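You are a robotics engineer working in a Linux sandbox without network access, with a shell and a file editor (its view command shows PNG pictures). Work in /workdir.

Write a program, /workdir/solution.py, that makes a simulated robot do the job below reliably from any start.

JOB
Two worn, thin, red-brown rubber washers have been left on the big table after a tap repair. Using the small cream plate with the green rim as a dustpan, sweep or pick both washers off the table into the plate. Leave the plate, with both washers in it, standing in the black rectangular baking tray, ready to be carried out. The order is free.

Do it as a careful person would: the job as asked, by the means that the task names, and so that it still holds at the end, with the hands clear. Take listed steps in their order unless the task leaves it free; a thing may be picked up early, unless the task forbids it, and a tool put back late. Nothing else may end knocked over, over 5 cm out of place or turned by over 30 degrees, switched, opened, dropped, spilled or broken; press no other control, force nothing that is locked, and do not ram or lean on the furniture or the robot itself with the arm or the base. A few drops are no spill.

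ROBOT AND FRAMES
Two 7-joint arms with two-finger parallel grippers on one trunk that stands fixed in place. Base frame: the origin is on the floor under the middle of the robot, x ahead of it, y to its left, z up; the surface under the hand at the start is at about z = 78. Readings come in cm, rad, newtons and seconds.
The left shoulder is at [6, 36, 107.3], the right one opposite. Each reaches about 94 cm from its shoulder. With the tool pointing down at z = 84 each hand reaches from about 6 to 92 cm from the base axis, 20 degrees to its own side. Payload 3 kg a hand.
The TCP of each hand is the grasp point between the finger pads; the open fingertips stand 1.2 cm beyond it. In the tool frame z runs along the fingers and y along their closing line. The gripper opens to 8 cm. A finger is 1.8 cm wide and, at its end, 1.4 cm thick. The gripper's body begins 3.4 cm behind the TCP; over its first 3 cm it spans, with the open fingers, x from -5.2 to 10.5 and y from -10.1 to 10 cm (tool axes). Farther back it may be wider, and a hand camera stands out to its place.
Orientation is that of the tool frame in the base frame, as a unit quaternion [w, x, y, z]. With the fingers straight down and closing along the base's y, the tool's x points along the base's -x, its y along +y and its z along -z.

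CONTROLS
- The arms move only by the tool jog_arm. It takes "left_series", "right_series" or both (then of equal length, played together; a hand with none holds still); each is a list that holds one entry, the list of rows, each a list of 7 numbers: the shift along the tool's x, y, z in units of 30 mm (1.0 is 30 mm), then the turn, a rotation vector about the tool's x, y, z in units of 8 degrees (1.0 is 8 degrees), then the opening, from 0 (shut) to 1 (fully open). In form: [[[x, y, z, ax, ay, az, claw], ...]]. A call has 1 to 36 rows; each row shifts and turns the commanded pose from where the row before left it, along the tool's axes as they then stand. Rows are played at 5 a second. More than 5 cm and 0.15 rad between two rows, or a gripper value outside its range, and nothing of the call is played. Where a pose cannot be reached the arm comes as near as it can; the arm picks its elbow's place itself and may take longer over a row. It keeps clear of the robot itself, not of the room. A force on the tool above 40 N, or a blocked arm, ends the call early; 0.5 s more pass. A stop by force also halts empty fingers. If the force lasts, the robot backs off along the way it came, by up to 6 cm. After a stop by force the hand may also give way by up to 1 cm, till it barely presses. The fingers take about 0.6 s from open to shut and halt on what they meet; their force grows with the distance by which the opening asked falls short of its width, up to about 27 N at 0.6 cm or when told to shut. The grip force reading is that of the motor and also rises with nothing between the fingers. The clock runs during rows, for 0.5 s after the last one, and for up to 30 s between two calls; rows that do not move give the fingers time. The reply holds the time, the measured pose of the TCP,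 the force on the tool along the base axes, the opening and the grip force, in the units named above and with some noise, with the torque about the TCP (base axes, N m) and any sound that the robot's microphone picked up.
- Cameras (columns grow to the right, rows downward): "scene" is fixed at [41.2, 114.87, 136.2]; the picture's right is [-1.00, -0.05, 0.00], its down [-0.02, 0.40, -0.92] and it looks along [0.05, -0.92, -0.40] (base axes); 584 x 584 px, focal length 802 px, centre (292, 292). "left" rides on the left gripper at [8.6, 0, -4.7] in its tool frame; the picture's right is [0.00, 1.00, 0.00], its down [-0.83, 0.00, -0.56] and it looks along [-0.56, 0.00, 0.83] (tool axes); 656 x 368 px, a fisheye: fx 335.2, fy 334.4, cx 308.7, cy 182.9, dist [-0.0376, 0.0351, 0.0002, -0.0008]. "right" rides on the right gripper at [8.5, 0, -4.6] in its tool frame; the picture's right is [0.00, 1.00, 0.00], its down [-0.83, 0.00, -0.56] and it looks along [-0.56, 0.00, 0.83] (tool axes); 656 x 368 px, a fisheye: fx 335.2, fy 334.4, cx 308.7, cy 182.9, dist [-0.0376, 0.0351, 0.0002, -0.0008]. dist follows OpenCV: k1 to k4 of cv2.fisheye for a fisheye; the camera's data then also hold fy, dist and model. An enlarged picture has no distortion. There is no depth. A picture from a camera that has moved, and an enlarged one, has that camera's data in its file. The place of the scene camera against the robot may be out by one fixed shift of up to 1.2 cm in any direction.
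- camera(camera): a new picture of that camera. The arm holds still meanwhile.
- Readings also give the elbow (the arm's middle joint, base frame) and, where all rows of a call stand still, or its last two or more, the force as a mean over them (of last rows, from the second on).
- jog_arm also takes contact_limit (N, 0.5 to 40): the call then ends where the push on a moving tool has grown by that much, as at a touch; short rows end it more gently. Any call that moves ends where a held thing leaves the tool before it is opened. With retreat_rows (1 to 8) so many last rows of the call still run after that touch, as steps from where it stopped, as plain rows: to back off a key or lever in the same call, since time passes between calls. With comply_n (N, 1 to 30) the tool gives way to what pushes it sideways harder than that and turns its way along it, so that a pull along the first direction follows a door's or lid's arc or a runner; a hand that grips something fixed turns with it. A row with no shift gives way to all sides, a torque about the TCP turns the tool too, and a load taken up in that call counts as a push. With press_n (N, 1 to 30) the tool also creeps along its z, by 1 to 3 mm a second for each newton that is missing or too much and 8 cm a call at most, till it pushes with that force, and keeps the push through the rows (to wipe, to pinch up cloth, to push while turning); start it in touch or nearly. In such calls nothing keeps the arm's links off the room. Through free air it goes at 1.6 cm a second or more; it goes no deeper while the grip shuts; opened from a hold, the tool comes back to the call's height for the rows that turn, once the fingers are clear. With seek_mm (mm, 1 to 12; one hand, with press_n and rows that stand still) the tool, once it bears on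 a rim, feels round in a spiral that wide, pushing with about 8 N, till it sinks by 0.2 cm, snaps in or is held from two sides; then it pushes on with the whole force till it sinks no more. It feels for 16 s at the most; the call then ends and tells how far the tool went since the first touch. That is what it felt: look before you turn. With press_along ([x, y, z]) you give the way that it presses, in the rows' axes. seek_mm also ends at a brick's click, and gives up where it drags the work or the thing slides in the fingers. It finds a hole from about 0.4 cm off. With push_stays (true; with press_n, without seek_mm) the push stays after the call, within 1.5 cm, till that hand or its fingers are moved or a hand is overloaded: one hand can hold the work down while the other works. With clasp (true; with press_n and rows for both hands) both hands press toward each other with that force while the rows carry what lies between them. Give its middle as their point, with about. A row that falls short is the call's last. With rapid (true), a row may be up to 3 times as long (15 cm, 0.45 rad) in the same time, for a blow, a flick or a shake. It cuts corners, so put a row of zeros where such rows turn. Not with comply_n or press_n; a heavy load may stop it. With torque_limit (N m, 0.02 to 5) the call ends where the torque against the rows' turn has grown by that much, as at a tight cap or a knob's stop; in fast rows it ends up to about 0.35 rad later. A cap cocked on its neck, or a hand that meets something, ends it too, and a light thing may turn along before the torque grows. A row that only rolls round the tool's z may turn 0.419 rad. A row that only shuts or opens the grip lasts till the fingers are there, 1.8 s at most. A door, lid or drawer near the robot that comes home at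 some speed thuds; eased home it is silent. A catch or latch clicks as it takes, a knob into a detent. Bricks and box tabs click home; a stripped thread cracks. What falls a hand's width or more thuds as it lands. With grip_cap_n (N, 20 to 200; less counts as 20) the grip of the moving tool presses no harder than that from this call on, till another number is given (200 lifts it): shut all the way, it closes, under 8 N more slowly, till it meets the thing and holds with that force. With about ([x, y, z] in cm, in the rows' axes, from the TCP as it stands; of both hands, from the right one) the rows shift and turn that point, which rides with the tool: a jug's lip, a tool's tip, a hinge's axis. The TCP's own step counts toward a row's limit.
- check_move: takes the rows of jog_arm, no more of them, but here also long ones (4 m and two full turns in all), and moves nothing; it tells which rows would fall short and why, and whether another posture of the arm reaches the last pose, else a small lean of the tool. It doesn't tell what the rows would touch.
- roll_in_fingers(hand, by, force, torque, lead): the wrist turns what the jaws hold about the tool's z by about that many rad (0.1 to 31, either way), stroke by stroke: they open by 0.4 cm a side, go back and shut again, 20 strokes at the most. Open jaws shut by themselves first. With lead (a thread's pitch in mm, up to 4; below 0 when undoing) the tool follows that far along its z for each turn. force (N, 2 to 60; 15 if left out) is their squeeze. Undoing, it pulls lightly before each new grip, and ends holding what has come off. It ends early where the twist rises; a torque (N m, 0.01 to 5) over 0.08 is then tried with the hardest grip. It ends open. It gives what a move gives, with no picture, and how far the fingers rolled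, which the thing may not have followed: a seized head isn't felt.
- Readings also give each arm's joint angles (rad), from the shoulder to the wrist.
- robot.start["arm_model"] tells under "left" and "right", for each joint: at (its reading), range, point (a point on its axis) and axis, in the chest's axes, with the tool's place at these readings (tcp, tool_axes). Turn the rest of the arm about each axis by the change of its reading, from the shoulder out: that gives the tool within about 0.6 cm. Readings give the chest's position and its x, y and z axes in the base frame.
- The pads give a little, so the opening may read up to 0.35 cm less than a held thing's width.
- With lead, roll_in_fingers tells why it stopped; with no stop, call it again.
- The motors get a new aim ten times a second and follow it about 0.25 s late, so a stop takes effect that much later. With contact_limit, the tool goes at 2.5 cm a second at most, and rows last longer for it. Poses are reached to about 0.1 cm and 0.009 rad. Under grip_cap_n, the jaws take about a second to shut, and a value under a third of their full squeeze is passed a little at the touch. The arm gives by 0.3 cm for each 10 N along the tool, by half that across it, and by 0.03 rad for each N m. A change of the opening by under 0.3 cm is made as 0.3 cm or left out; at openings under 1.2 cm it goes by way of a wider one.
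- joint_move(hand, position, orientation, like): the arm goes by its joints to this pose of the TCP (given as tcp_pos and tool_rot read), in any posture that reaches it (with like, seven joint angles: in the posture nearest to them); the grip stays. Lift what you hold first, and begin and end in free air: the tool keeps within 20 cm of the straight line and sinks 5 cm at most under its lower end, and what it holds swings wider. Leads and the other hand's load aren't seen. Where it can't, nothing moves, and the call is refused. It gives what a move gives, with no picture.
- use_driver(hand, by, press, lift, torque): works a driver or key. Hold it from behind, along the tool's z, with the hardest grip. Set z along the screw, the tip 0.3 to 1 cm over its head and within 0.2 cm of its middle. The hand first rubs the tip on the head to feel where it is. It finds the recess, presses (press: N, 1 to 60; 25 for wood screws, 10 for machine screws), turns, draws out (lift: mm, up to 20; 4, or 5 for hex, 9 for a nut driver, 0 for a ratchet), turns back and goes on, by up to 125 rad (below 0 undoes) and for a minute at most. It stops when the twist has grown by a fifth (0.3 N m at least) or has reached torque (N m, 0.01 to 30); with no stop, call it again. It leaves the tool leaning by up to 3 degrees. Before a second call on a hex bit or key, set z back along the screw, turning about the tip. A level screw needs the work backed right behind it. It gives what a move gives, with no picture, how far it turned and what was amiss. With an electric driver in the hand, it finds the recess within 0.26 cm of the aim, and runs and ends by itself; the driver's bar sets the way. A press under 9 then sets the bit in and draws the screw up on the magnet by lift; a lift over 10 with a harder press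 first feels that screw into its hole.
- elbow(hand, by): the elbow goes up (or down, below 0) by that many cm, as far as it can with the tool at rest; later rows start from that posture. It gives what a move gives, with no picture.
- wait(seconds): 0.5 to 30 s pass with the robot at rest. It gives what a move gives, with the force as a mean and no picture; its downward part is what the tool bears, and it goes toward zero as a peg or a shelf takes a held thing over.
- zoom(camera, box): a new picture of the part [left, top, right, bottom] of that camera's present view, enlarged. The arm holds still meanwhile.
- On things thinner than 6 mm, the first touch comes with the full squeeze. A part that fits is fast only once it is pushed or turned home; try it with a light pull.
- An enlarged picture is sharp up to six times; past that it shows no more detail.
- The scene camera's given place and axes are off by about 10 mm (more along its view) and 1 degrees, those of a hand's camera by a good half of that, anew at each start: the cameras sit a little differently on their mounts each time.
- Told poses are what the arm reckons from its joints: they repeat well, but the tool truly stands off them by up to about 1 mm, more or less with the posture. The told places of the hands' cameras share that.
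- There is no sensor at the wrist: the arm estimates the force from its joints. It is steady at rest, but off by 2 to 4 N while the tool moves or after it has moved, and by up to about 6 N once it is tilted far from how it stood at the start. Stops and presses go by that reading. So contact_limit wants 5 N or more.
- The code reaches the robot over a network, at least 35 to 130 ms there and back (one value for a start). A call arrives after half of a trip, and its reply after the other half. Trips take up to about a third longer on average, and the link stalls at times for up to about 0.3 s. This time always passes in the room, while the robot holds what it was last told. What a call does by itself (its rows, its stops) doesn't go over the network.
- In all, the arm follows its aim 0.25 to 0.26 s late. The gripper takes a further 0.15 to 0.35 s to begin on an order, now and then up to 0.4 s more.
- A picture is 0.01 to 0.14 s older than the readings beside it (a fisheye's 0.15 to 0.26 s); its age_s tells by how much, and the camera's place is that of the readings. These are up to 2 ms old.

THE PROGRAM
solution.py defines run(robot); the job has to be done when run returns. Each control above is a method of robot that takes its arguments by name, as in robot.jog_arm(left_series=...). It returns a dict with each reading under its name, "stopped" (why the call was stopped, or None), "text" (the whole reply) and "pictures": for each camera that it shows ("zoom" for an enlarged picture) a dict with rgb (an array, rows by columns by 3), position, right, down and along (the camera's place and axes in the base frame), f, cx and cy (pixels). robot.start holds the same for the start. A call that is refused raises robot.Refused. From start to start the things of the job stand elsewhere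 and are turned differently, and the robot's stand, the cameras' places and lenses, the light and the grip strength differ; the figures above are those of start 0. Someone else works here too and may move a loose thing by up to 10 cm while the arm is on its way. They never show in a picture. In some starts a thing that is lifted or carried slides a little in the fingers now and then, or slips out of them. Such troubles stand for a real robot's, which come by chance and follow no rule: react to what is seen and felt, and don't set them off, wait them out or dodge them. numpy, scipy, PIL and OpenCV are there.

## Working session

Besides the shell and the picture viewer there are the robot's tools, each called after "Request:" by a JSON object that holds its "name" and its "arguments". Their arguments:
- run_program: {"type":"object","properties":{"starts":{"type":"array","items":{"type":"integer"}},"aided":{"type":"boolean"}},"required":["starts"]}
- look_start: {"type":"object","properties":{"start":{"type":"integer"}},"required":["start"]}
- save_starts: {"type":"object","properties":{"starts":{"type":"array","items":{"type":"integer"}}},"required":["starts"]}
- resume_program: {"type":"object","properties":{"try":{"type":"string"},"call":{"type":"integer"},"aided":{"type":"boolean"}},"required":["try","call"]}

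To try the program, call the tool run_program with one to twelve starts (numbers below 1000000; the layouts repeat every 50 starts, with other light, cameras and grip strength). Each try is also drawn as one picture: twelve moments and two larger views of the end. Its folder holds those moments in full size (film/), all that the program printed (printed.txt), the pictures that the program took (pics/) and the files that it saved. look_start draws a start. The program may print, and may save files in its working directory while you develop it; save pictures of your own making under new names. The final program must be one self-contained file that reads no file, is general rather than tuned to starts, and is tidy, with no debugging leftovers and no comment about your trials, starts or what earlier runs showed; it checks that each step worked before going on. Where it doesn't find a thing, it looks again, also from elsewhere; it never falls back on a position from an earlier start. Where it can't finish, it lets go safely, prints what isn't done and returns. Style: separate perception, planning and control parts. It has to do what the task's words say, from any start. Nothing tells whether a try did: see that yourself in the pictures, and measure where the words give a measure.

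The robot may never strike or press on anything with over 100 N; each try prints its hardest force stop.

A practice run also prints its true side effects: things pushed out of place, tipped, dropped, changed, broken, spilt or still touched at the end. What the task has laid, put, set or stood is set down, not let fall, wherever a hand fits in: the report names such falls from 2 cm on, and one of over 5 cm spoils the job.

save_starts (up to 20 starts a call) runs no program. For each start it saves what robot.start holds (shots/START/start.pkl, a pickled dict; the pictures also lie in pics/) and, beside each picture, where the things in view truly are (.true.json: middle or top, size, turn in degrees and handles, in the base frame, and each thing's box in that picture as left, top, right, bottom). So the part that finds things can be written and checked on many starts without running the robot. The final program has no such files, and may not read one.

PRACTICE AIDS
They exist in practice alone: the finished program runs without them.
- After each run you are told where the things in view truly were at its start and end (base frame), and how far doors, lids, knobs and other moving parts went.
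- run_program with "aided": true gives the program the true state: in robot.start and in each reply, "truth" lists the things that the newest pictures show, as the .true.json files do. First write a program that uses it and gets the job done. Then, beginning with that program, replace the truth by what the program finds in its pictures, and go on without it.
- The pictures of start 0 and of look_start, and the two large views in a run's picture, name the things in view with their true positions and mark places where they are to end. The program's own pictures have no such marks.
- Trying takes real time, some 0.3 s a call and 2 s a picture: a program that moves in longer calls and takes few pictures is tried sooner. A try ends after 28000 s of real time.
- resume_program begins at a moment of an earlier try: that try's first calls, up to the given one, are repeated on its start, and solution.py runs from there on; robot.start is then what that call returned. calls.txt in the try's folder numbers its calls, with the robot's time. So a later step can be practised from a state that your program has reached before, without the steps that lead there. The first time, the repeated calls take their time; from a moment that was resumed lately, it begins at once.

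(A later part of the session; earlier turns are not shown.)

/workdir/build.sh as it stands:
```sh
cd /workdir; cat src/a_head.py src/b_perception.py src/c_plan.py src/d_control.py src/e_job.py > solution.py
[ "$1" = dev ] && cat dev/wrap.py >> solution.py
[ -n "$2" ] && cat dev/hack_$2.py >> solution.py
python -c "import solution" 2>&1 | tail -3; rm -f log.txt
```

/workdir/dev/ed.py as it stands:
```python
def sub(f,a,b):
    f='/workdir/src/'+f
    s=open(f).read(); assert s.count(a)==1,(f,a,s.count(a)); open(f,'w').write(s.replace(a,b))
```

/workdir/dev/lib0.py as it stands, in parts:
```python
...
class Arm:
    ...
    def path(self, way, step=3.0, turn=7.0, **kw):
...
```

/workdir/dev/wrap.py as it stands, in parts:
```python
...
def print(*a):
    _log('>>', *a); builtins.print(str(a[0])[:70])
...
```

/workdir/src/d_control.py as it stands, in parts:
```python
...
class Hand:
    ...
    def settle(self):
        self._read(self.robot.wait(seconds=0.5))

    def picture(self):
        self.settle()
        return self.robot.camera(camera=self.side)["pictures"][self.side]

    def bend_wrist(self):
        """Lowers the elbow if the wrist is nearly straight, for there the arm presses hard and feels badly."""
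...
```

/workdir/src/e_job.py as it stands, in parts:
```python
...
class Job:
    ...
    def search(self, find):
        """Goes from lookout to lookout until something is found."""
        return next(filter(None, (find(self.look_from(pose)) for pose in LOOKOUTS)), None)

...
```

Request:
{"name": "run_program", "arguments": {"starts": [50,63,68,79], "aided": true}}

```text
start 50: the program ran to its end; ended at 278 s after 171 calls; force stops 0; side effects: none; picture: runs/022_start50/film.png
truly, at the start (base frame, cm): tap washer middle [57.6, 4.8, 78.1], turned -25.0 degrees; small plate middle [37.1, -21.6, 79.2], turned -133.0 degrees; tap washer middle [63.9, -14.4, 78.1], turned 45.0 degrees; baking tray middle [73.0, 16.0, 79.2], turned -53.0 degrees; empty carboy middle [72.4, -40.0, 103.0], turned 103.0 degrees; cork middle [65.7, -9.1, 79.2], turned 45.0 degrees; disc player plug middle [85.2, 42.1, 81.2], turned 45.0 degrees; glass stopper middle [86.0, -32.5, 84.7], turned 45.0 degrees; disc player cord middle [94.0, 50.9, 89.5]
truly, at the end (base frame, cm): tap washer middle [72.9, 13.8, 79.0], turned -68.0 degrees; small plate middle [72.8, 15.9, 79.6], turned -118.0 degrees; tap washer middle [70.0, 15.9, 79.0], turned 18.0 degrees; baking tray middle [73.0, 16.0, 79.2], turned -53.0 degrees; cork middle [65.7, -9.1, 79.2], turned 45.0 degrees; disc player plug middle [85.2, 42.1, 81.2], turned 45.0 degrees; disc player cord middle [94.0, 50.9, 89.5]
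Done: the plate stands in the tray with both washers in it.

start 63: the program ran to its end; ended at 278 s after 171 calls; force stops 0; side effects: none; picture: runs/022_start63/film.png
truly, at the start (base frame, cm): tap washer middle [69.4, -4.4, 78.1], turned -31.0 degrees; small plate middle [36.2, -15.7, 79.2], turned 35.0 degrees; tap washer middle [55.2, 0.6, 78.1], turned 87.0 degrees; baking tray middle [77.9, 14.2, 79.2], turned 141.0 degrees; cork middle [69.2, -12.7, 79.2], turned 45.0 degrees; empty carboy middle [76.0, -43.5, 103.0], turned 103.0 degrees; glass stopper middle [89.5, -36.1, 84.7], turned 45.0 degrees
truly, at the end (base frame, cm): tap washer middle [75.7, 13.8, 79.0], turned 12.0 degrees; small plate middle [77.9, 15.3, 79.6], turned 76.0 degrees; tap washer middle [78.8, 13.2, 79.0], turned 104.0 degrees; baking tray middle [78.1, 15.6, 79.2], turned 141.0 degrees; disc player plug middle [88.7, 38.5, 81.2], turned 45.0 degrees; cork middle [69.2, -12.7, 79.2], turned 45.0 degrees; disc player cord middle [97.5, 47.3, 89.5]
Done: the plate stands in the tray with both washers in it.

start 68: the program ran to its end; ended at 302 s after 185 calls; force stops 0; side effects: none; picture: runs/022_start68/film.png
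truly, at the start (base frame, cm): tap washer middle [73.3, 4.7, 78.1], turned 86.0 degrees; small plate middle [45.9, -20.4, 79.2], turned 159.0 degrees; tap washer middle [62.4, 4.6, 78.1], turned 20.0 degrees; baking tray middle [79.7, 27.5, 79.2], turned -50.0 degrees; empty carboy middle [76.0, -36.4, 103.0], turned 103.0 degrees; cork middle [69.2, -5.6, 79.2], turned 45.0 degrees; glass stopper middle [89.5, -29.0, 84.7], turned 45.0 degrees; disc player plug middle [88.8, 45.6, 81.2], turned 45.0 degrees
truly, at the end (base frame, cm): tap washer middle [79.1, 31.2, 79.0], turned 118.0 degrees; small plate middle [79.4, 27.8, 79.6], turned -146.0 degrees; tap washer middle [81.9, 30.0, 79.0], turned 74.0 degrees; baking tray middle [79.7, 27.5, 79.2], turned -50.0 degrees; disc player plug middle [88.8, 45.6, 81.2], turned 45.0 degrees; disc player cord middle [97.5, 54.4, 89.5]; cork middle [69.2, -5.6, 79.2], turned 45.0 degrees; speaker lead middle [101.3, 58.8, 117.0]
Done: the plate stands in the tray with both washers in it.

start 79: the program ran to its end; ended at 263 s after 162 calls; force stops 0; side effects: none; picture: runs/022_start79/film.png
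truly, at the start (base frame, cm): tap washer middle [67.6, -3.0, 78.1], turned -151.0 degrees; small plate middle [40.9, -4.3, 79.2], turned 11.0 degrees; tap washer middle [56.1, -10.1, 78.1], turned 127.0 degrees; baking tray middle [77.9, 20.8, 79.2], turned -34.0 degrees; empty carboy middle [72.4, -40.0, 103.0], turned 103.0 degrees; cork middle [65.7, -9.1, 79.2], turned 45.0 degrees; glass stopper middle [86.0, -32.5, 84.7], turned 45.0 degrees; disc player plug middle [85.2, 42.1, 81.2], turned 45.0 degrees
truly, at the end (base frame, cm): tap washer middle [78.9, 23.4, 79.0], turned -154.0 degrees; small plate middle [77.9, 21.2, 79.6], turned 8.0 degrees; tap washer middle [79.9, 20.1, 79.0], turned 178.0 degrees; baking tray middle [77.9, 20.8, 79.2], turned -34.0 degrees; disc player plug middle [85.2, 42.1, 81.2], turned 45.0 degrees; disc player cord middle [94.0, 50.9, 89.5]; cork middle [65.7, -9.1, 79.2], turned 45.0 degrees
Done: the plate stands in the tray with both washers in it.
```

```bash
cd /workdir; python dev/brief.py 022; for s in 50 63; do grep "fetch_washer/set_opening\|lay_washer_down/set_opening\|fetch_washer/feel_down.*!!" runs/022_start$s/log.txt | sed 's/do_next_part\///; s/!!.*//' | cut -c1-190; done
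```

```text
022_start50 Done: the plate stands in the tray with both was
022_start63 160:tray moved 1.4 in move_plate; Done: the plate stands in the tray with both was
022_start68 Done: the plate stands in the tray with both was
022_start79 Done: the plate stands in the tray with both was
40 fetch_washer/feel_down t68 p[57.8, 4.7, 79.3] w4.2 F[-1, 0, 2] q[2.0, -1.3, 0.7, 1.1]  
41 fetch_washer/set_opening t70 p[57.9, 4.7, 79.4] w2.27 F[-1, -1, 1] q[2.0, -1.3, 0.7, 1.1] washer(57.6,4.9,78.2)/0 washer(63.9,-14.4,78.1)/0 
51 fetch_washer/lay_washer_down/set_opening t88 p[36.8, -24.0, 80.3] w2.75 F[0, -2, 2] q[1.7, -1.2, 0.9, 0.1] washer(36.9,-23.4,78.6)/0 washer(63.9,-14.4,78.1)/0 
75 fetch_washer/feel_down t128 p[64.1, -14.3, 79.4] w4.2 F[0, 0, 2] q[1.3, -1.2, 0.9, 1.4]  
76 fetch_washer/set_opening t130 p[64.1, -14.3, 79.4] w2.27 F[0, -1, 1] q[1.3, -1.2, 0.9, 1.4] washer(36.9,-23.4,78.6)/0 washer(63.8,-14.3,78.2)/1 
86 fetch_washer/lay_washer_down/set_opening t147 p[34.9, -21.2, 80.1] w2.84 F[0, 0, 2] q[1.9, -1.2, 0.7, 1.0] washer(36.9,-23.4,78.6)/0 washer(34.5,-20.6,78.6)/0 
40 fetch_washer/feel_down t69 p[55.4, 0.3, 79.3] w4.21 F[-2, 2, 1] q[2.0, -1.1, 0.5, 0.1]  
41 fetch_washer/set_opening t71 p[55.5, 0.3, 79.3] w2.23 F[-2, 3, 1] q[2.0, -1.1, 0.5, 0.1] washer(69.4,-4.4,78.1)/0 washer(55.3,0.7,78.2)/0 
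51 fetch_washer/lay_washer_down/set_opening t87 p[35.9, -18.0, 80.2] w2.83 F[-3, 1, 2] q[2.0, -1.1, 0.6, 0.1] washer(69.4,-4.4,78.1)/0 washer(35.9,-17.5,78.6)/0 
75 fetch_washer/feel_down t128 p[69.5, -4.6, 79.4] w4.21 F[-3, 1, 3] q[1.5, -0.9, 0.5, 0.2]  
76 fetch_washer/set_opening t130 p[69.6, -4.5, 79.4] w2.25 F[-3, 1, 2] q[1.5, -0.9, 0.5, 0.2] washer(69.5,-4.4,78.2)/2 washer(35.9,-17.5,78.6)/0 
86 fetch_washer/lay_washer_down/set_opening t148 p[34.2, -15.4, 80.2] w2.76 F[-2, 1, 2] q[2.1, -1.0, 0.5, 1.0] washer(33.9,-15.0,78.6)/0 washer(35.9,-17.5,78.6)/0 
```

```bash
cd /workdir; cat > dev/unh.py <<'E'
import sys,re,glob,numpy as np
for run in sys.argv[1:]:
  for r in sorted(glob.glob(f'runs/{run}_*'),key=lambda r:int(r.split('start')[1])):
    L=open(r+'/log.txt').read().split('\n'); S={}; prev=None; cur=None
    for l in L:
        t=l.split()
        if len(t)<3 or not t[0].isdigit(): continue
        for k in ('plate','tray'):
            m=re.search(k+r'\(([-\d.]+),([-\d.]+),([-\d.]+)\)/(\d+)',l)
            if m: S[k]=np.array(list(map(float,m.groups())))
        p=np.array(eval(re.search(r'p(\[[^]]*\])',l)[1])); w=float(re.search(r' w([-\d.]+)',l)[1]); F=eval(re.search(r'F(\[[^]]*\])',l)[1])
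        if 'put_plate_down/move' in t[1]:
            if cur is None:
                p0,S0=prev; u=p0[:2]-S0['plate'][:2]; u/=np.linalg.norm(u); cur=f"{r[5:]:12s} {t[0]} tilt{S0['plate'][3]:.0f} r{np.linalg.norm(p0[:2]-S0['plate'][:2]):.1f} w{pw}"; k=0
            k+=1
            if k<3: cur+=f" | hand{(p-p0)[:2]@u:.1f} z{p[2]} pl{(S['plate']-S0['plate'])[:2]@u:.1f}/{S['plate'][3]:.0f} tr{(S['tray']-S0['tray'])[:2]@u:.1f} w{w} F{np.dot(F[:2],u):.0f},{F[2]}"
        elif cur and 'settle' not in t[1] and 'put_plate' not in t[1]: print(cur); cur=None
        prev=(p,dict(S)); pw=w
E
python dev/unh.py 019 021 022
```

```text
Traceback (most recent call last):
  File "/workdir/dev/unh.py", line 15, in <module>
    k+=1
TypeError: can only concatenate str (not "int") to str
```

```bash
cd /workdir; sed -i "s/; k=0/; c=0/; s/k+=1/c+=1/; s/if k<3/if c<3/" dev/unh.py; python dev/unh.py 019 021 022
```

```text
019_start2   156 tilt20 r6.1 w0.52 | hand0.5 z83.0 pl0.4/17 tr0.0 w0.63 F1,4 | hand1.6 z80.4 pl0.7/0 tr0.0 w6.5 F0,3
019_start12  154 tilt20 r6.2 w0.48 | hand0.4 z82.9 pl0.3/17 tr0.0 w0.62 F-2,4 | hand1.5 z80.3 pl0.5/0 tr0.0 w6.49 F-1,0
019_start15  160 tilt20 r6.1 w0.46 | hand0.4 z82.8 pl0.3/16 tr0.0 w0.57 F-3,6 | hand1.6 z80.0 pl1.0/0 tr0.8 w6.5 F-1,0
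019_start16  164 tilt17 r6.2 w0.41 | hand0.4 z83.2 pl0.4/19 tr0.0 w0.46 F-2,6 | hand1.6 z80.3 pl0.5/0 tr0.0 w6.47 F1,-2
019_start17  159 tilt18 r6.2 w0.43 | hand0.4 z83.4 pl0.5/19 tr0.0 w0.48 F1,5 | hand1.8 z80.5 pl0.6/0 tr0.0 w6.48 F2,1
019_start18  157 tilt17 r6.2 w0.41 | hand0.4 z82.7 pl0.4/18 tr0.0 w0.51 F-2,5 | hand1.6 z79.9 pl0.5/0 tr0.0 w6.46 F0,0
019_start18  235 tilt21 r6.1 w0.48 | hand0.4 z83.0 pl0.3/17 tr0.0 w0.54 F2,5 | hand1.6 z80.4 pl0.4/0 tr0.0 w6.53 F-0,-2
019_start19  164 tilt21 r6.2 w0.58 | hand0.5 z82.9 pl0.4/17 tr0.0 w0.66 F-1,6 | hand1.7 z80.3 pl0.8/0 tr0.0 w6.48 F1,0
019_start20  196 tilt21 r6.2 w0.48 | hand0.4 z82.9 pl0.4/17 tr0.0 w0.55 F-0,4 | hand1.5 z80.2 pl0.4/0 tr0.0 w6.48 F0,0
021_start58  132 tilt20 r6.2 w0.57 | hand0.5 z82.4 pl0.3/16 tr0.0 w0.69 F-1,2 | hand1.6 z79.9 pl0.5/0 tr0.0 w6.54 F0,-1
021_start58  204 tilt20 r6.1 w0.48 | hand0.5 z83.0 pl0.4/17 tr0.0 w0.6 F-0,2 | hand1.6 z80.4 pl0.6/0 tr0.0 w6.48 F-1,0
021_start60  150 tilt17 r6.1 w0.41 | hand0.4 z82.8 pl0.3/18 tr0.0 w0.48 F1,6 | hand1.7 z80.0 pl0.4/0 tr0.0 w6.51 F3,1
021_start60  234 tilt18 r6.1 w0.44 | hand0.3 z82.9 pl0.4/17 tr0.0 w0.55 F-6,7 | hand1.6 z80.2 pl0.5/0 tr0.0 w6.51 F-3,2
021_start66  142 tilt20 r6.2 w0.53 | hand0.4 z82.6 pl0.2/17 tr0.0 w0.64 F-2,5 | hand1.6 z80.0 pl0.5/0 tr0.0 w6.51 F-0,0
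021_start66  220 tilt20 r6.2 w0.48 | hand0.5 z82.9 pl0.4/17 tr0.0 w0.6 F-1,5 | hand1.6 z80.4 pl0.7/0 tr0.0 w6.46 F0,0
021_start71  139 tilt20 r6.2 w0.46 | hand0.6 z82.6 pl0.5/17 tr0.0 w0.55 F-2,6 | hand1.7 z79.9 pl0.7/0 tr0.0 w6.48 F1,2
021_start71  214 tilt21 r6.2 w0.48 | hand0.7 z83.0 pl0.7/17 tr0.0 w0.55 F-3,6 | hand1.8 z80.4 pl0.9/0 tr0.0 w6.53 F-2,0
021_start73  160 tilt20 r6.2 w0.48 | hand0.3 z82.6 pl0.3/17 tr0.0 w0.56 F-1,6 | hand1.6 z80.0 pl0.6/0 tr0.0 w6.54 F1,1
021_start73  238 tilt21 r6.2 w0.54 | hand0.4 z82.9 pl0.3/16 tr0.0 w0.66 F-1,5 | hand1.6 z80.4 pl0.5/0 tr0.0 w6.48 F2,0
021_start74  130 tilt20 r6.2 w0.55 | hand0.5 z82.4 pl0.3/17 tr0.0 w0.66 F-3,3 | hand1.6 z79.8 pl0.6/0 tr0.0 w6.46 F1,-1
021_start74  202 tilt21 r6.3 w0.56 | hand0.5 z82.9 pl0.4/17 tr0.0 w0.66 F0,2 | hand1.6 z80.3 pl0.7/0 tr0.0 w6.54 F-1,-1
022_start50  159 tilt21 r6.2 w0.57 | hand0.4 z82.8 pl0.4/16 tr0.0 w0.7 F-3,2 | hand1.6 z80.3 pl0.7/0 tr0.0 w6.53 F-0,0
022_start63  159 tilt20 r6.2 w0.53 | hand0.4 z82.7 pl0.2/15 tr0.0 w0.69 F-0,7 | hand1.4 z80.2 pl1.7/0 tr1.4 w6.44 F-2,4
022_start68  173 tilt20 r6.2 w0.5 | hand0.4 z83.0 pl0.3/17 tr0.0 w0.61 F-1,1 | hand1.6 z80.4 pl0.7/0 tr0.0 w6.53 F1,-1
022_start79  150 tilt21 r6.2 w0.56 | hand0.4 z82.9 pl0.2/16 tr0.0 w0.7 F-3,2 | hand1.4 z80.4 pl0.5/0 tr0.0 w6.5 F0,-1
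```

```bash
cd /workdir; python - <<'E'
import sys; sys.path.insert(0,'dev')
from ed import sub
sub('d_control.py','''    def picture(self):
        self.settle()
''','''    def picture(self):
        """A picture taken at rest. Later rows count from the measured place, so small errors do not add up."""
        self.settle()
        self.aim = replace(self.aim, pos=self.pose.pos)
''')
E
sh build.sh dev
```

```text
(no output)
```

Request:
{"name": "run_program", "arguments": {"starts": [63,15,25,51,52,53,54,55,56,57], "aided": true}}

```text
start 63: the program ran to its end; ended at 277 s after 170 calls; force stops 0; side effects: none; picture: runs/023_start63/film.png
truly, at the start (base frame, cm): tap washer middle [69.4, -4.4, 78.1], turned -31.0 degrees; small plate middle [36.2, -15.7, 79.2], turned 35.0 degrees; tap washer middle [55.2, 0.6, 78.1], turned 87.0 degrees; baking tray middle [77.9, 14.2, 79.2], turned 141.0 degrees; cork middle [69.2, -12.7, 79.2], turned 45.0 degrees; empty carboy middle [76.0, -43.5, 103.0], turned 103.0 degrees; glass stopper middle [89.5, -36.1, 84.7], turned 45.0 degrees
truly, at the end (base frame, cm): tap washer middle [75.6, 12.2, 79.0], turned 36.0 degrees; small plate middle [78.1, 14.2, 79.6], turned 73.0 degrees; tap washer middle [78.7, 10.6, 79.0], turned 101.0 degrees; baking tray middle [77.9, 14.2, 79.2], turned 141.0 degrees; disc player plug middle [88.7, 38.5, 81.2], turned 45.0 degrees; cork middle [69.2, -12.7, 79.2], turned 45.0 degrees; disc player cord middle [97.5, 47.3, 89.5]
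Done: the plate stands in the tray with both washers in it.

start 15: the program ran to its end; ended at 283 s after 171 calls; force stops 0; side effects: none; picture: runs/023_start15/film.png
truly, at the start (base frame, cm): tap washer middle [58.0, 5.8, 78.1], turned -83.0 degrees; small plate middle [38.2, -23.1, 79.2], turned 128.0 degrees; tap washer middle [48.2, 5.4, 78.1], turned -92.0 degrees; baking tray middle [77.0, 14.8, 79.2], turned 120.0 degrees; empty carboy middle [72.4, -40.0, 103.0], turned 103.0 degrees; cork middle [65.7, -9.1, 79.2], turned 45.0 degrees; glass stopper middle [86.0, -32.5, 84.7], turned 45.0 degrees
truly, at the end (base frame, cm): tap washer middle [77.1, 12.6, 79.0], turned -116.0 degrees; small plate middle [76.4, 14.6, 79.6], turned 130.0 degrees; tap washer middle [74.4, 13.7, 79.0], turned 163.0 degrees; baking tray middle [77.0, 14.8, 79.2], turned 120.0 degrees; cork middle [65.7, -9.1, 79.2], turned 45.0 degrees; disc player plug middle [85.2, 42.1, 81.2], turned 45.0 degrees; disc player cord middle [94.0, 50.9, 89.5]; wrapped sweet middle [102.3, -4.7, 80.8], turned -97.0 degrees; wrapped sweet middle [103.9, -1.2, 79.2], turned -122.0 degrees; wrapped sweet middle [106.3, 1.8, 80.8], turned -147.0 degrees
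Done: the plate stands in the tray with both washers in it.

start 25: the program ran to its end; ended at 379 s after 226 calls; force stops 0; side effects: none; picture: runs/023_start25/film.png
truly, at the start (base frame, cm): tap washer middle [60.7, 12.0, 78.1], turned 88.0 degrees; small plate middle [40.2, -4.9, 79.2], turned -105.0 degrees; tap washer middle [63.7, -1.6, 78.1], turned -130.0 degrees; baking tray middle [76.8, 20.4, 79.2], turned -48.0 degrees; empty carboy middle [76.0, -36.4, 103.0], turned 103.0 degrees; cork middle [69.2, -5.6, 79.2], turned 45.0 degrees
truly, at the end (base frame, cm): tap washer middle [74.5, 18.5, 79.0], turned -139.0 degrees; small plate middle [76.9, 20.1, 79.6], turned -70.0 degrees; tap washer middle [77.8, 17.9, 79.0], turned -114.0 degrees; baking tray middle [76.8, 20.4, 79.2], turned -48.0 degrees; cork middle [69.2, -5.6, 79.2], turned 45.0 degrees; disc player plug middle [88.7, 45.6, 81.2], turned 45.0 degrees; disc player cord middle [97.5, 54.4, 89.5]
Setback: stopped in row 23 (left hand): the held thing left the tool; 
Setback: the plate has slid in the fingers.
Done: the plate stands in the tray with both washers in it.

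start 51: the program ran to its end; ended at 261 s after 164 calls; force stops 0; side effects: none; picture: runs/023_start51/film.png
truly, at the start (base frame, cm): tap washer middle [67.8, 3.9, 78.1], turned -120.0 degrees; small plate middle [48.9, -21.7, 79.2], turned 176.0 degrees; tap washer middle [54.5, -2.6, 78.1], turned -39.0 degrees; baking tray middle [81.1, 13.6, 79.2], turned 136.0 degrees; empty carboy middle [79.5, -40.0, 103.0], turned 103.0 degrees; cork middle [72.8, -9.1, 79.2], turned 45.0 degrees; glass stopper middle [93.0, -32.5, 84.7], turned 45.0 degrees; disc player plug middle [92.3, 42.1, 81.2], turned 45.0 degrees
truly, at the end (base frame, cm): tap washer middle [82.5, 16.4, 79.0], turned -88.0 degrees; small plate middle [81.1, 13.7, 79.6], turned -168.0 degrees; tap washer middle [83.8, 13.0, 79.0], turned -49.0 degrees; baking tray middle [81.1, 13.6, 79.2], turned 136.0 degrees; cork middle [72.8, -9.1, 79.2], turned 45.0 degrees; disc player plug middle [92.3, 42.1, 81.2], turned 45.0 degrees
Done: the plate stands in the tray with both washers in it.

start 52: the program ran to its end; ended at 260 s after 164 calls; force stops 0; side effects: none; picture: runs/023_start52/film.png
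truly, at the start (base frame, cm): tap washer middle [62.2, 8.6, 78.1], turned -32.0 degrees; small plate middle [52.2, -19.8, 79.2], turned -54.0 degrees; tap washer middle [47.0, 2.7, 78.1], turned 149.0 degrees; baking tray middle [82.4, 15.8, 79.2], turned 126.0 degrees; empty carboy middle [76.0, -43.5, 103.0], turned 103.0 degrees; cork middle [69.2, -12.7, 79.2], turned 45.0 degrees; glass stopper middle [89.5, -36.1, 84.7], turned 45.0 degrees; toy drone middle [97.8, -30.6, 79.5], turned 49.0 degrees
truly, at the end (base frame, cm): tap washer middle [85.3, 14.5, 79.0], turned -63.0 degrees; small plate middle [82.5, 15.6, 79.6], turned -72.0 degrees; tap washer middle [86.1, 17.6, 79.0], turned 111.0 degrees; baking tray middle [82.4, 15.8, 79.2], turned 126.0 degrees; disc player plug middle [88.8, 38.5, 81.2], turned 45.0 degrees; cork middle [69.2, -12.7, 79.2], turned 45.0 degrees; disc player cord middle [97.5, 47.3, 89.5]; wrapped sweet middle [109.9, -1.8, 80.8], turned -147.0 degrees
Done: the plate stands in the tray with both washers in it.

start 53: the program ran to its end; ended at 283 s after 172 calls; force stops 0; side effects: none; picture: runs/023_start53/film.png
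truly, at the start (base frame, cm): tap washer middle [59.1, 3.5, 78.1], turned -56.0 degrees; small plate middle [37.5, -18.9, 79.2], turned -28.0 degrees; tap washer middle [47.2, 13.4, 78.1], turned -137.0 degrees; baking tray middle [81.2, 12.6, 79.2], turned -122.0 degrees; cork middle [65.7, -9.1, 79.2], turned 45.0 degrees; empty carboy middle [72.4, -40.0, 103.0], turned 103.0 degrees; carboy cap middle [72.8, -41.7, 127.0], turned 45.0 degrees; glass stopper middle [86.0, -32.5, 84.7], turned 45.0 degrees
truly, at the end (base frame, cm): tap washer middle [81.7, 15.9, 79.0], turned 11.0 degrees; small plate middle [81.1, 13.1, 79.6], turned 6.0 degrees; tap washer middle [84.7, 13.3, 79.0], turned -131.0 degrees; baking tray middle [81.2, 12.6, 79.2], turned -122.0 degrees; cork middle [65.7, -9.1, 79.2], turned 45.0 degrees; disc player plug middle [85.2, 42.1, 81.2], turned 45.0 degrees; wrapped sweet middle [102.3, -4.7, 80.8], turned -97.0 degrees; wrapped sweet middle [106.3, 1.8, 80.8], turned -147.0 degrees; wrapped sweet middle [103.9, -1.2, 79.2], turned -122.0 degrees; wrapped sweet middle [106.4, -3.1, 82.4], turned -143.0 degrees; wrapped sweet middle [107.0, -2.7, 80.8], turned -125.0 degrees; disc player cord middle [94.0, 50.9, 89.5]; wrapped sweet middle [103.1, -8.5, 79.2], turned -73.0 degrees; wrapped sweet middle [107.4, -2.1, 79.2], turned -134.0 degrees; wrapped sweet middle [110.1, 2.7, 79.2], turned -172.0 degrees
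Done: the plate stands in the tray with both washers in it.

start 54: the program ran to its end; ended at 278 s after 170 calls; force stops 0; side effects: none; picture: runs/023_start54/film.png
truly, at the start (base frame, cm): tap washer middle [59.2, 8.3, 78.1], turned -107.0 degrees; small plate middle [35.3, -12.9, 79.2], turned 138.0 degrees; tap washer middle [57.1, 3.2, 78.1], turned 49.0 degrees; baking tray middle [80.3, 18.0, 79.2], turned -41.0 degrees; empty carboy middle [72.4, -40.0, 103.0], turned 103.0 degrees; cork middle [65.7, -9.1, 79.2], turned 45.0 degrees; glass stopper middle [86.0, -32.5, 84.7], turned 45.0 degrees; disc player plug middle [85.2, 42.1, 81.2], turned 45.0 degrees
truly, at the end (base frame, cm): tap washer middle [77.2, 14.0, 79.0], turned -72.0 degrees; small plate middle [79.7, 17.9, 79.6], turned -172.0 degrees; tap washer middle [80.6, 13.9, 79.0], turned 73.0 degrees; baking tray middle [80.3, 18.0, 79.2], turned -41.0 degrees; disc player plug middle [85.2, 42.1, 81.2], turned 45.0 degrees; cork middle [65.7, -9.1, 79.2], turned 45.0 degrees; disc player cord middle [94.0, 50.9, 89.5]; wrapped sweet middle [106.3, 1.8, 80.8], turned -147.0 degrees; wrapped sweet middle [102.3, -4.7, 80.8], turned -97.0 degrees; wrapped sweet middle [103.9, -1.2, 79.2], turned -122.0 degrees
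Done: the plate stands in the tray with both washers in it.

start 55: the program ran to its end; ended at 275 s after 167 calls; force stops 0; side effects: none; picture: runs/023_start55/film.png
truly, at the start (base frame, cm): tap washer middle [60.5, 2.7, 78.1], turned -141.0 degrees; small plate middle [39.9, -14.9, 79.2], turned 172.0 degrees; tap washer middle [45.7, 2.0, 78.1], turned 126.0 degrees; baking tray middle [84.1, 9.2, 79.2], turned -139.0 degrees; cork middle [65.7, -9.1, 79.2], turned 45.0 degrees; empty carboy middle [72.4, -40.0, 103.0], turned 103.0 degrees; disc player plug middle [85.2, 42.1, 81.2], turned 45.0 degrees
truly, at the end (base frame, cm): tap washer middle [85.6, 12.1, 79.0], turned -118.0 degrees; small plate middle [84.1, 9.4, 79.6], turned -172.0 degrees; tap washer middle [88.3, 8.9, 79.0], turned 127.0 degrees; baking tray middle [84.1, 9.2, 79.2], turned -139.0 degrees; cork middle [65.7, -9.1, 79.2], turned 45.0 degrees; wrapped sweet middle [102.3, -4.7, 80.8], turned -97.0 degrees; disc player plug middle [85.2, 42.1, 81.2], turned 45.0 degrees; wrapped sweet middle [106.3, 1.8, 80.8], turned -147.0 degrees; wrapped sweet middle [103.9, -1.2, 79.2], turned -122.0 degrees; wrapped sweet middle [106.4, -3.1, 82.4], turned -143.0 degrees; wrapped sweet middle [107.0, -2.7, 80.8], turned -125.0 degrees; wrapped sweet middle [103.1, -8.5, 79.2], turned -73.0 degrees; wrapped sweet middle [107.4, -2.1, 79.2], turned -134.0 degrees; wrapped sweet middle [110.1, 2.7, 79.2], turned -172.0 degrees; wrapped sweet middle [104.8, -11.9, 80.8], turned -43.0 degrees; wrapped sweet middle [111.0, -5.7, 82.4], turned -129.0 degrees
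Done: the plate stands in the tray with both washers in it.

start 56: the program ran to its end; ended at 263 s after 164 calls; force stops 0; side effects: none; picture: runs/023_start56/film.png
truly, at the start (base frame, cm): tap washer middle [66.5, -3.8, 78.1], turned -124.0 degrees; small plate middle [44.3, -10.3, 79.2], turned -41.0 degrees; tap washer middle [58.8, 1.7, 78.1], turned -40.0 degrees; baking tray middle [84.1, 14.5, 79.2], turned -45.0 degrees; cork middle [65.7, -9.1, 79.2], turned 45.0 degrees; empty carboy middle [72.4, -40.0, 103.0], turned 103.0 degrees
truly, at the end (base frame, cm): tap washer middle [87.6, 18.3, 79.0], turned -117.0 degrees; small plate middle [84.2, 15.1, 79.6], turned -23.0 degrees; tap washer middle [88.8, 15.0, 79.0], turned -50.0 degrees; baking tray middle [84.1, 14.5, 79.2], turned -45.0 degrees; disc player plug middle [85.2, 42.1, 81.2], turned 45.0 degrees; cork middle [65.7, -9.1, 79.2], turned 45.0 degrees; wrapped sweet middle [106.3, 1.8, 80.8], turned -147.0 degrees; wrapped sweet middle [102.3, -4.7, 80.8], turned -97.0 degrees; wrapped sweet middle [103.9, -1.2, 79.2], turned -122.0 degrees; disc player cord middle [94.0, 50.9, 89.5]; wrapped sweet middle [106.4, -3.1, 82.4], turned -143.0 degrees; wrapped sweet middle [107.0, -2.7, 80.8], turned -125.0 degrees; wrapped sweet middle [107.4, -2.1, 79.2], turned -134.0 degrees; wrapped sweet middle [110.1, 2.7, 79.2], turned -172.0 degrees; wrapped sweet middle [103.1, -8.5, 79.2], turned -73.0 degrees; wrapped sweet middle [113.9, 2.6, 80.8], turned 162.0 degrees
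Done: the plate stands in the tray with both washers in it.

start 57: the program ran to its end; ended at 295 s after 174 calls; force stops 0; side effects: none; picture: runs/023_start57/film.png
truly, at the start (base frame, cm): tap washer middle [60.6, 3.9, 78.1], turned 57.0 degrees; small plate middle [38.6, -21.6, 79.2], turned -83.0 degrees; tap washer middle [57.9, -7.6, 78.1], turned -93.0 degrees; baking tray middle [78.1, 17.7, 79.2], turned 142.0 degrees; empty carboy middle [72.4, -40.0, 103.0], turned 103.0 degrees; cork middle [65.7, -9.1, 79.2], turned 45.0 degrees; glass stopper middle [86.0, -32.5, 84.7], turned 45.0 degrees
truly, at the end (base frame, cm): tap washer middle [79.2, 14.0, 79.0], turned 54.0 degrees; small plate middle [78.2, 17.6, 79.6], turned -61.0 degrees; tap washer middle [76.2, 15.4, 79.0], turned 163.0 degrees; baking tray middle [78.1, 17.7, 79.2], turned 142.0 degrees; disc player plug middle [85.2, 42.1, 81.2], turned 45.0 degrees; cork middle [65.7, -9.1, 79.2], turned 45.0 degrees; disc player cord middle [94.0, 50.9, 89.5]
Done: the plate stands in the tray with both washers in it.
```

```bash
cd /workdir; python dev/brief.py 023; python dev/hooks.py 023 | cut -c1-150; python dev/unh.py 023
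```

```text
023_start15 Done: the plate stands in the tray with both was
023_start25 !78:fetch_washer:the held thing left the tool; th; SB:r23 the held thing left the tool; the command; SB:the plate has slid in the fingers.; Done: the plate stands in the tray with both was
023_start51 Done: the plate stands in the tray with both was
023_start52 Done: the plate stands in the tray with both was
023_start53 Done: the plate stands in the tray with both was
023_start54 Done: the plate stands in the tray with both was
023_start55 Done: the plate stands in the tray with both was
023_start56 Done: the plate stands in the tray with both was
023_start57 Done: the plate stands in the tray with both was
023_start63 Done: the plate stands in the tray with both was
023_start15  n108 r0=6.96 z=1.6 | move d0.0/0 w6.57 F6,6 | move_w d1.1/2 w3.50 F2,1 | set_op d1.5/5 w2.17 F2,11 | move d1.9/20 w0.46 F1,0
023_start25  n135 r0=6.80 z=1.6 | move d0.4/0 w6.55 F5,5 | move_w d1.8/2 w3.42 F1,-2 | set_op d1.9/4 w2.44 F3,7 | move d2.4/20 w0.55 F1,-3
023_start25  n175 r0=6.82 z=1.6 | move d0.2/0 w6.61 F8,5 | move_w d1.5/2 w3.48 F2,0 | set_op d1.8/4 w2.41 F2,8 | move d2.2/20 w0.52 F1,-2
023_start51  n107 r0=7.01 z=1.6 | move d0.0/0 w6.63 F7,5 | move_w d1.8/1 w3.39 F2,-2 | set_op d1.8/4 w2.54 F1,6 | move d2.0/19 w0.59 F0,-1
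023_start52  n107 r0=7.02 z=1.6 | move d0.0/0 w6.57 F8,4 | move_w d1.3/2 w3.46 F4,1 | set_op d1.5/4 w2.36 F3,7 | move d2.0/20 w0.49 F1,-3
023_start53  n109 r0=6.91 z=1.6 | move d0.3/0 w6.53 F6,6 | move_w d1.6/2 w3.46 F3,1 | set_op d1.9/4 w2.41 F2,8 | move d2.2/20 w0.53 F4,-1
023_start54  n107 r0=6.90 z=1.6 | move d0.4/0 w6.54 F6,2 | move_w d1.6/2 w3.49 F1,1 | set_op d1.9/4 w2.34 F1,8 | move d2.3/20 w0.48 F2,-3
023_start55  n107 r0=7.03 z=1.6 | move d0.0/0 w6.58 F9,7 | move_w d1.7/1 w3.38 F0,0 | set_op d1.8/4 w2.50 F1,7 | move d2.0/20 w0.57 F0,0
023_start56  n107 r0=6.90 z=1.6 | move d0.2/0 w6.58 F7,6 | move_w d1.8/1 w3.42 F1,0 | set_op d1.8/5 w2.30 F2,8 | move d2.1/20 w0.51 F0,-2
023_start57  n108 r0=6.87 z=1.6 | move d0.1/0 w6.62 F8,7 | move_w d1.6/2 w3.46 F0,-1 | set_op d1.9/3 w2.53 F1,4 | move d2.0/20 w0.48 F2,-6
023_start63  n107 r0=7.09 z=1.6 | move d0.0/0 w6.60 F7,4 | move_w d1.5/2 w3.45 F2,0 | set_op d1.7/3 w2.48 F4,7 | move d1.9/20 w0.48 F4,-2
023_start15  159 tilt18 r6.1 w0.42 | hand0.3 z83.1 pl0.3/18 tr0.0 w0.46 F-3,7 | hand1.6 z80.3 pl0.3/0 tr0.0 w6.5 F-1,1
023_start25  151 tilt19 r6.2 w0.49 | hand0.4 z82.6 pl0.4/17 tr0.0 w0.58 F-3,3 | hand1.6 z80.0 pl0.6/0 tr0.0 w6.55 F1,-1
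023_start25  214 tilt18 r6.2 w0.46 | hand0.4 z83.1 pl0.4/18 tr0.0 w0.52 F-3,4 | hand1.7 z80.4 pl0.6/0 tr0.0 w6.5 F0,-1
023_start51  152 tilt20 r6.2 w0.59 | hand0.4 z82.9 pl0.3/17 tr0.0 w0.66 F-2,2 | hand1.5 z80.4 pl0.6/0 tr0.0 w6.47 F0,0
023_start52  152 tilt20 r6.2 w0.49 | hand0.3 z82.9 pl0.2/17 tr0.0 w0.57 F0,5 | hand1.4 z80.3 pl0.5/0 tr0.0 w6.5 F2,-2
023_start53  160 tilt20 r6.2 w0.53 | hand0.4 z82.9 pl0.3/17 tr0.0 w0.63 F2,4 | hand1.5 z80.4 pl0.6/0 tr0.0 w6.5 F0,0
023_start54  158 tilt18 r6.3 w0.42 | hand0.2 z83.2 pl0.4/19 tr0.0 w0.46 F-2,6 | hand1.4 z80.4 pl0.5/0 tr0.0 w6.46 F1,0
023_start55  155 tilt21 r6.3 w0.57 | hand0.3 z83.0 pl0.2/17 tr0.0 w0.65 F0,6 | hand1.4 z80.4 pl0.5/0 tr0.0 w6.45 F-1,2
023_start56  152 tilt20 r6.1 w0.51 | hand0.3 z83.0 pl0.2/17 tr0.0 w0.59 F-3,5 | hand1.5 z80.4 pl0.4/0 tr0.0 w6.54 F-1,1
023_start57  162 tilt20 r6.2 w0.48 | hand0.4 z82.9 pl0.4/16 tr0.0 w0.61 F-0,1 | hand1.5 z80.4 pl0.4/0 tr0.0 w6.5 F1,-1
023_start63  158 tilt20 r6.2 w0.48 | hand0.4 z82.9 pl0.4/17 tr0.0 w0.57 F1,4 | hand1.6 z80.4 pl0.4/0 tr0.0 w6.49 F-0,2
```

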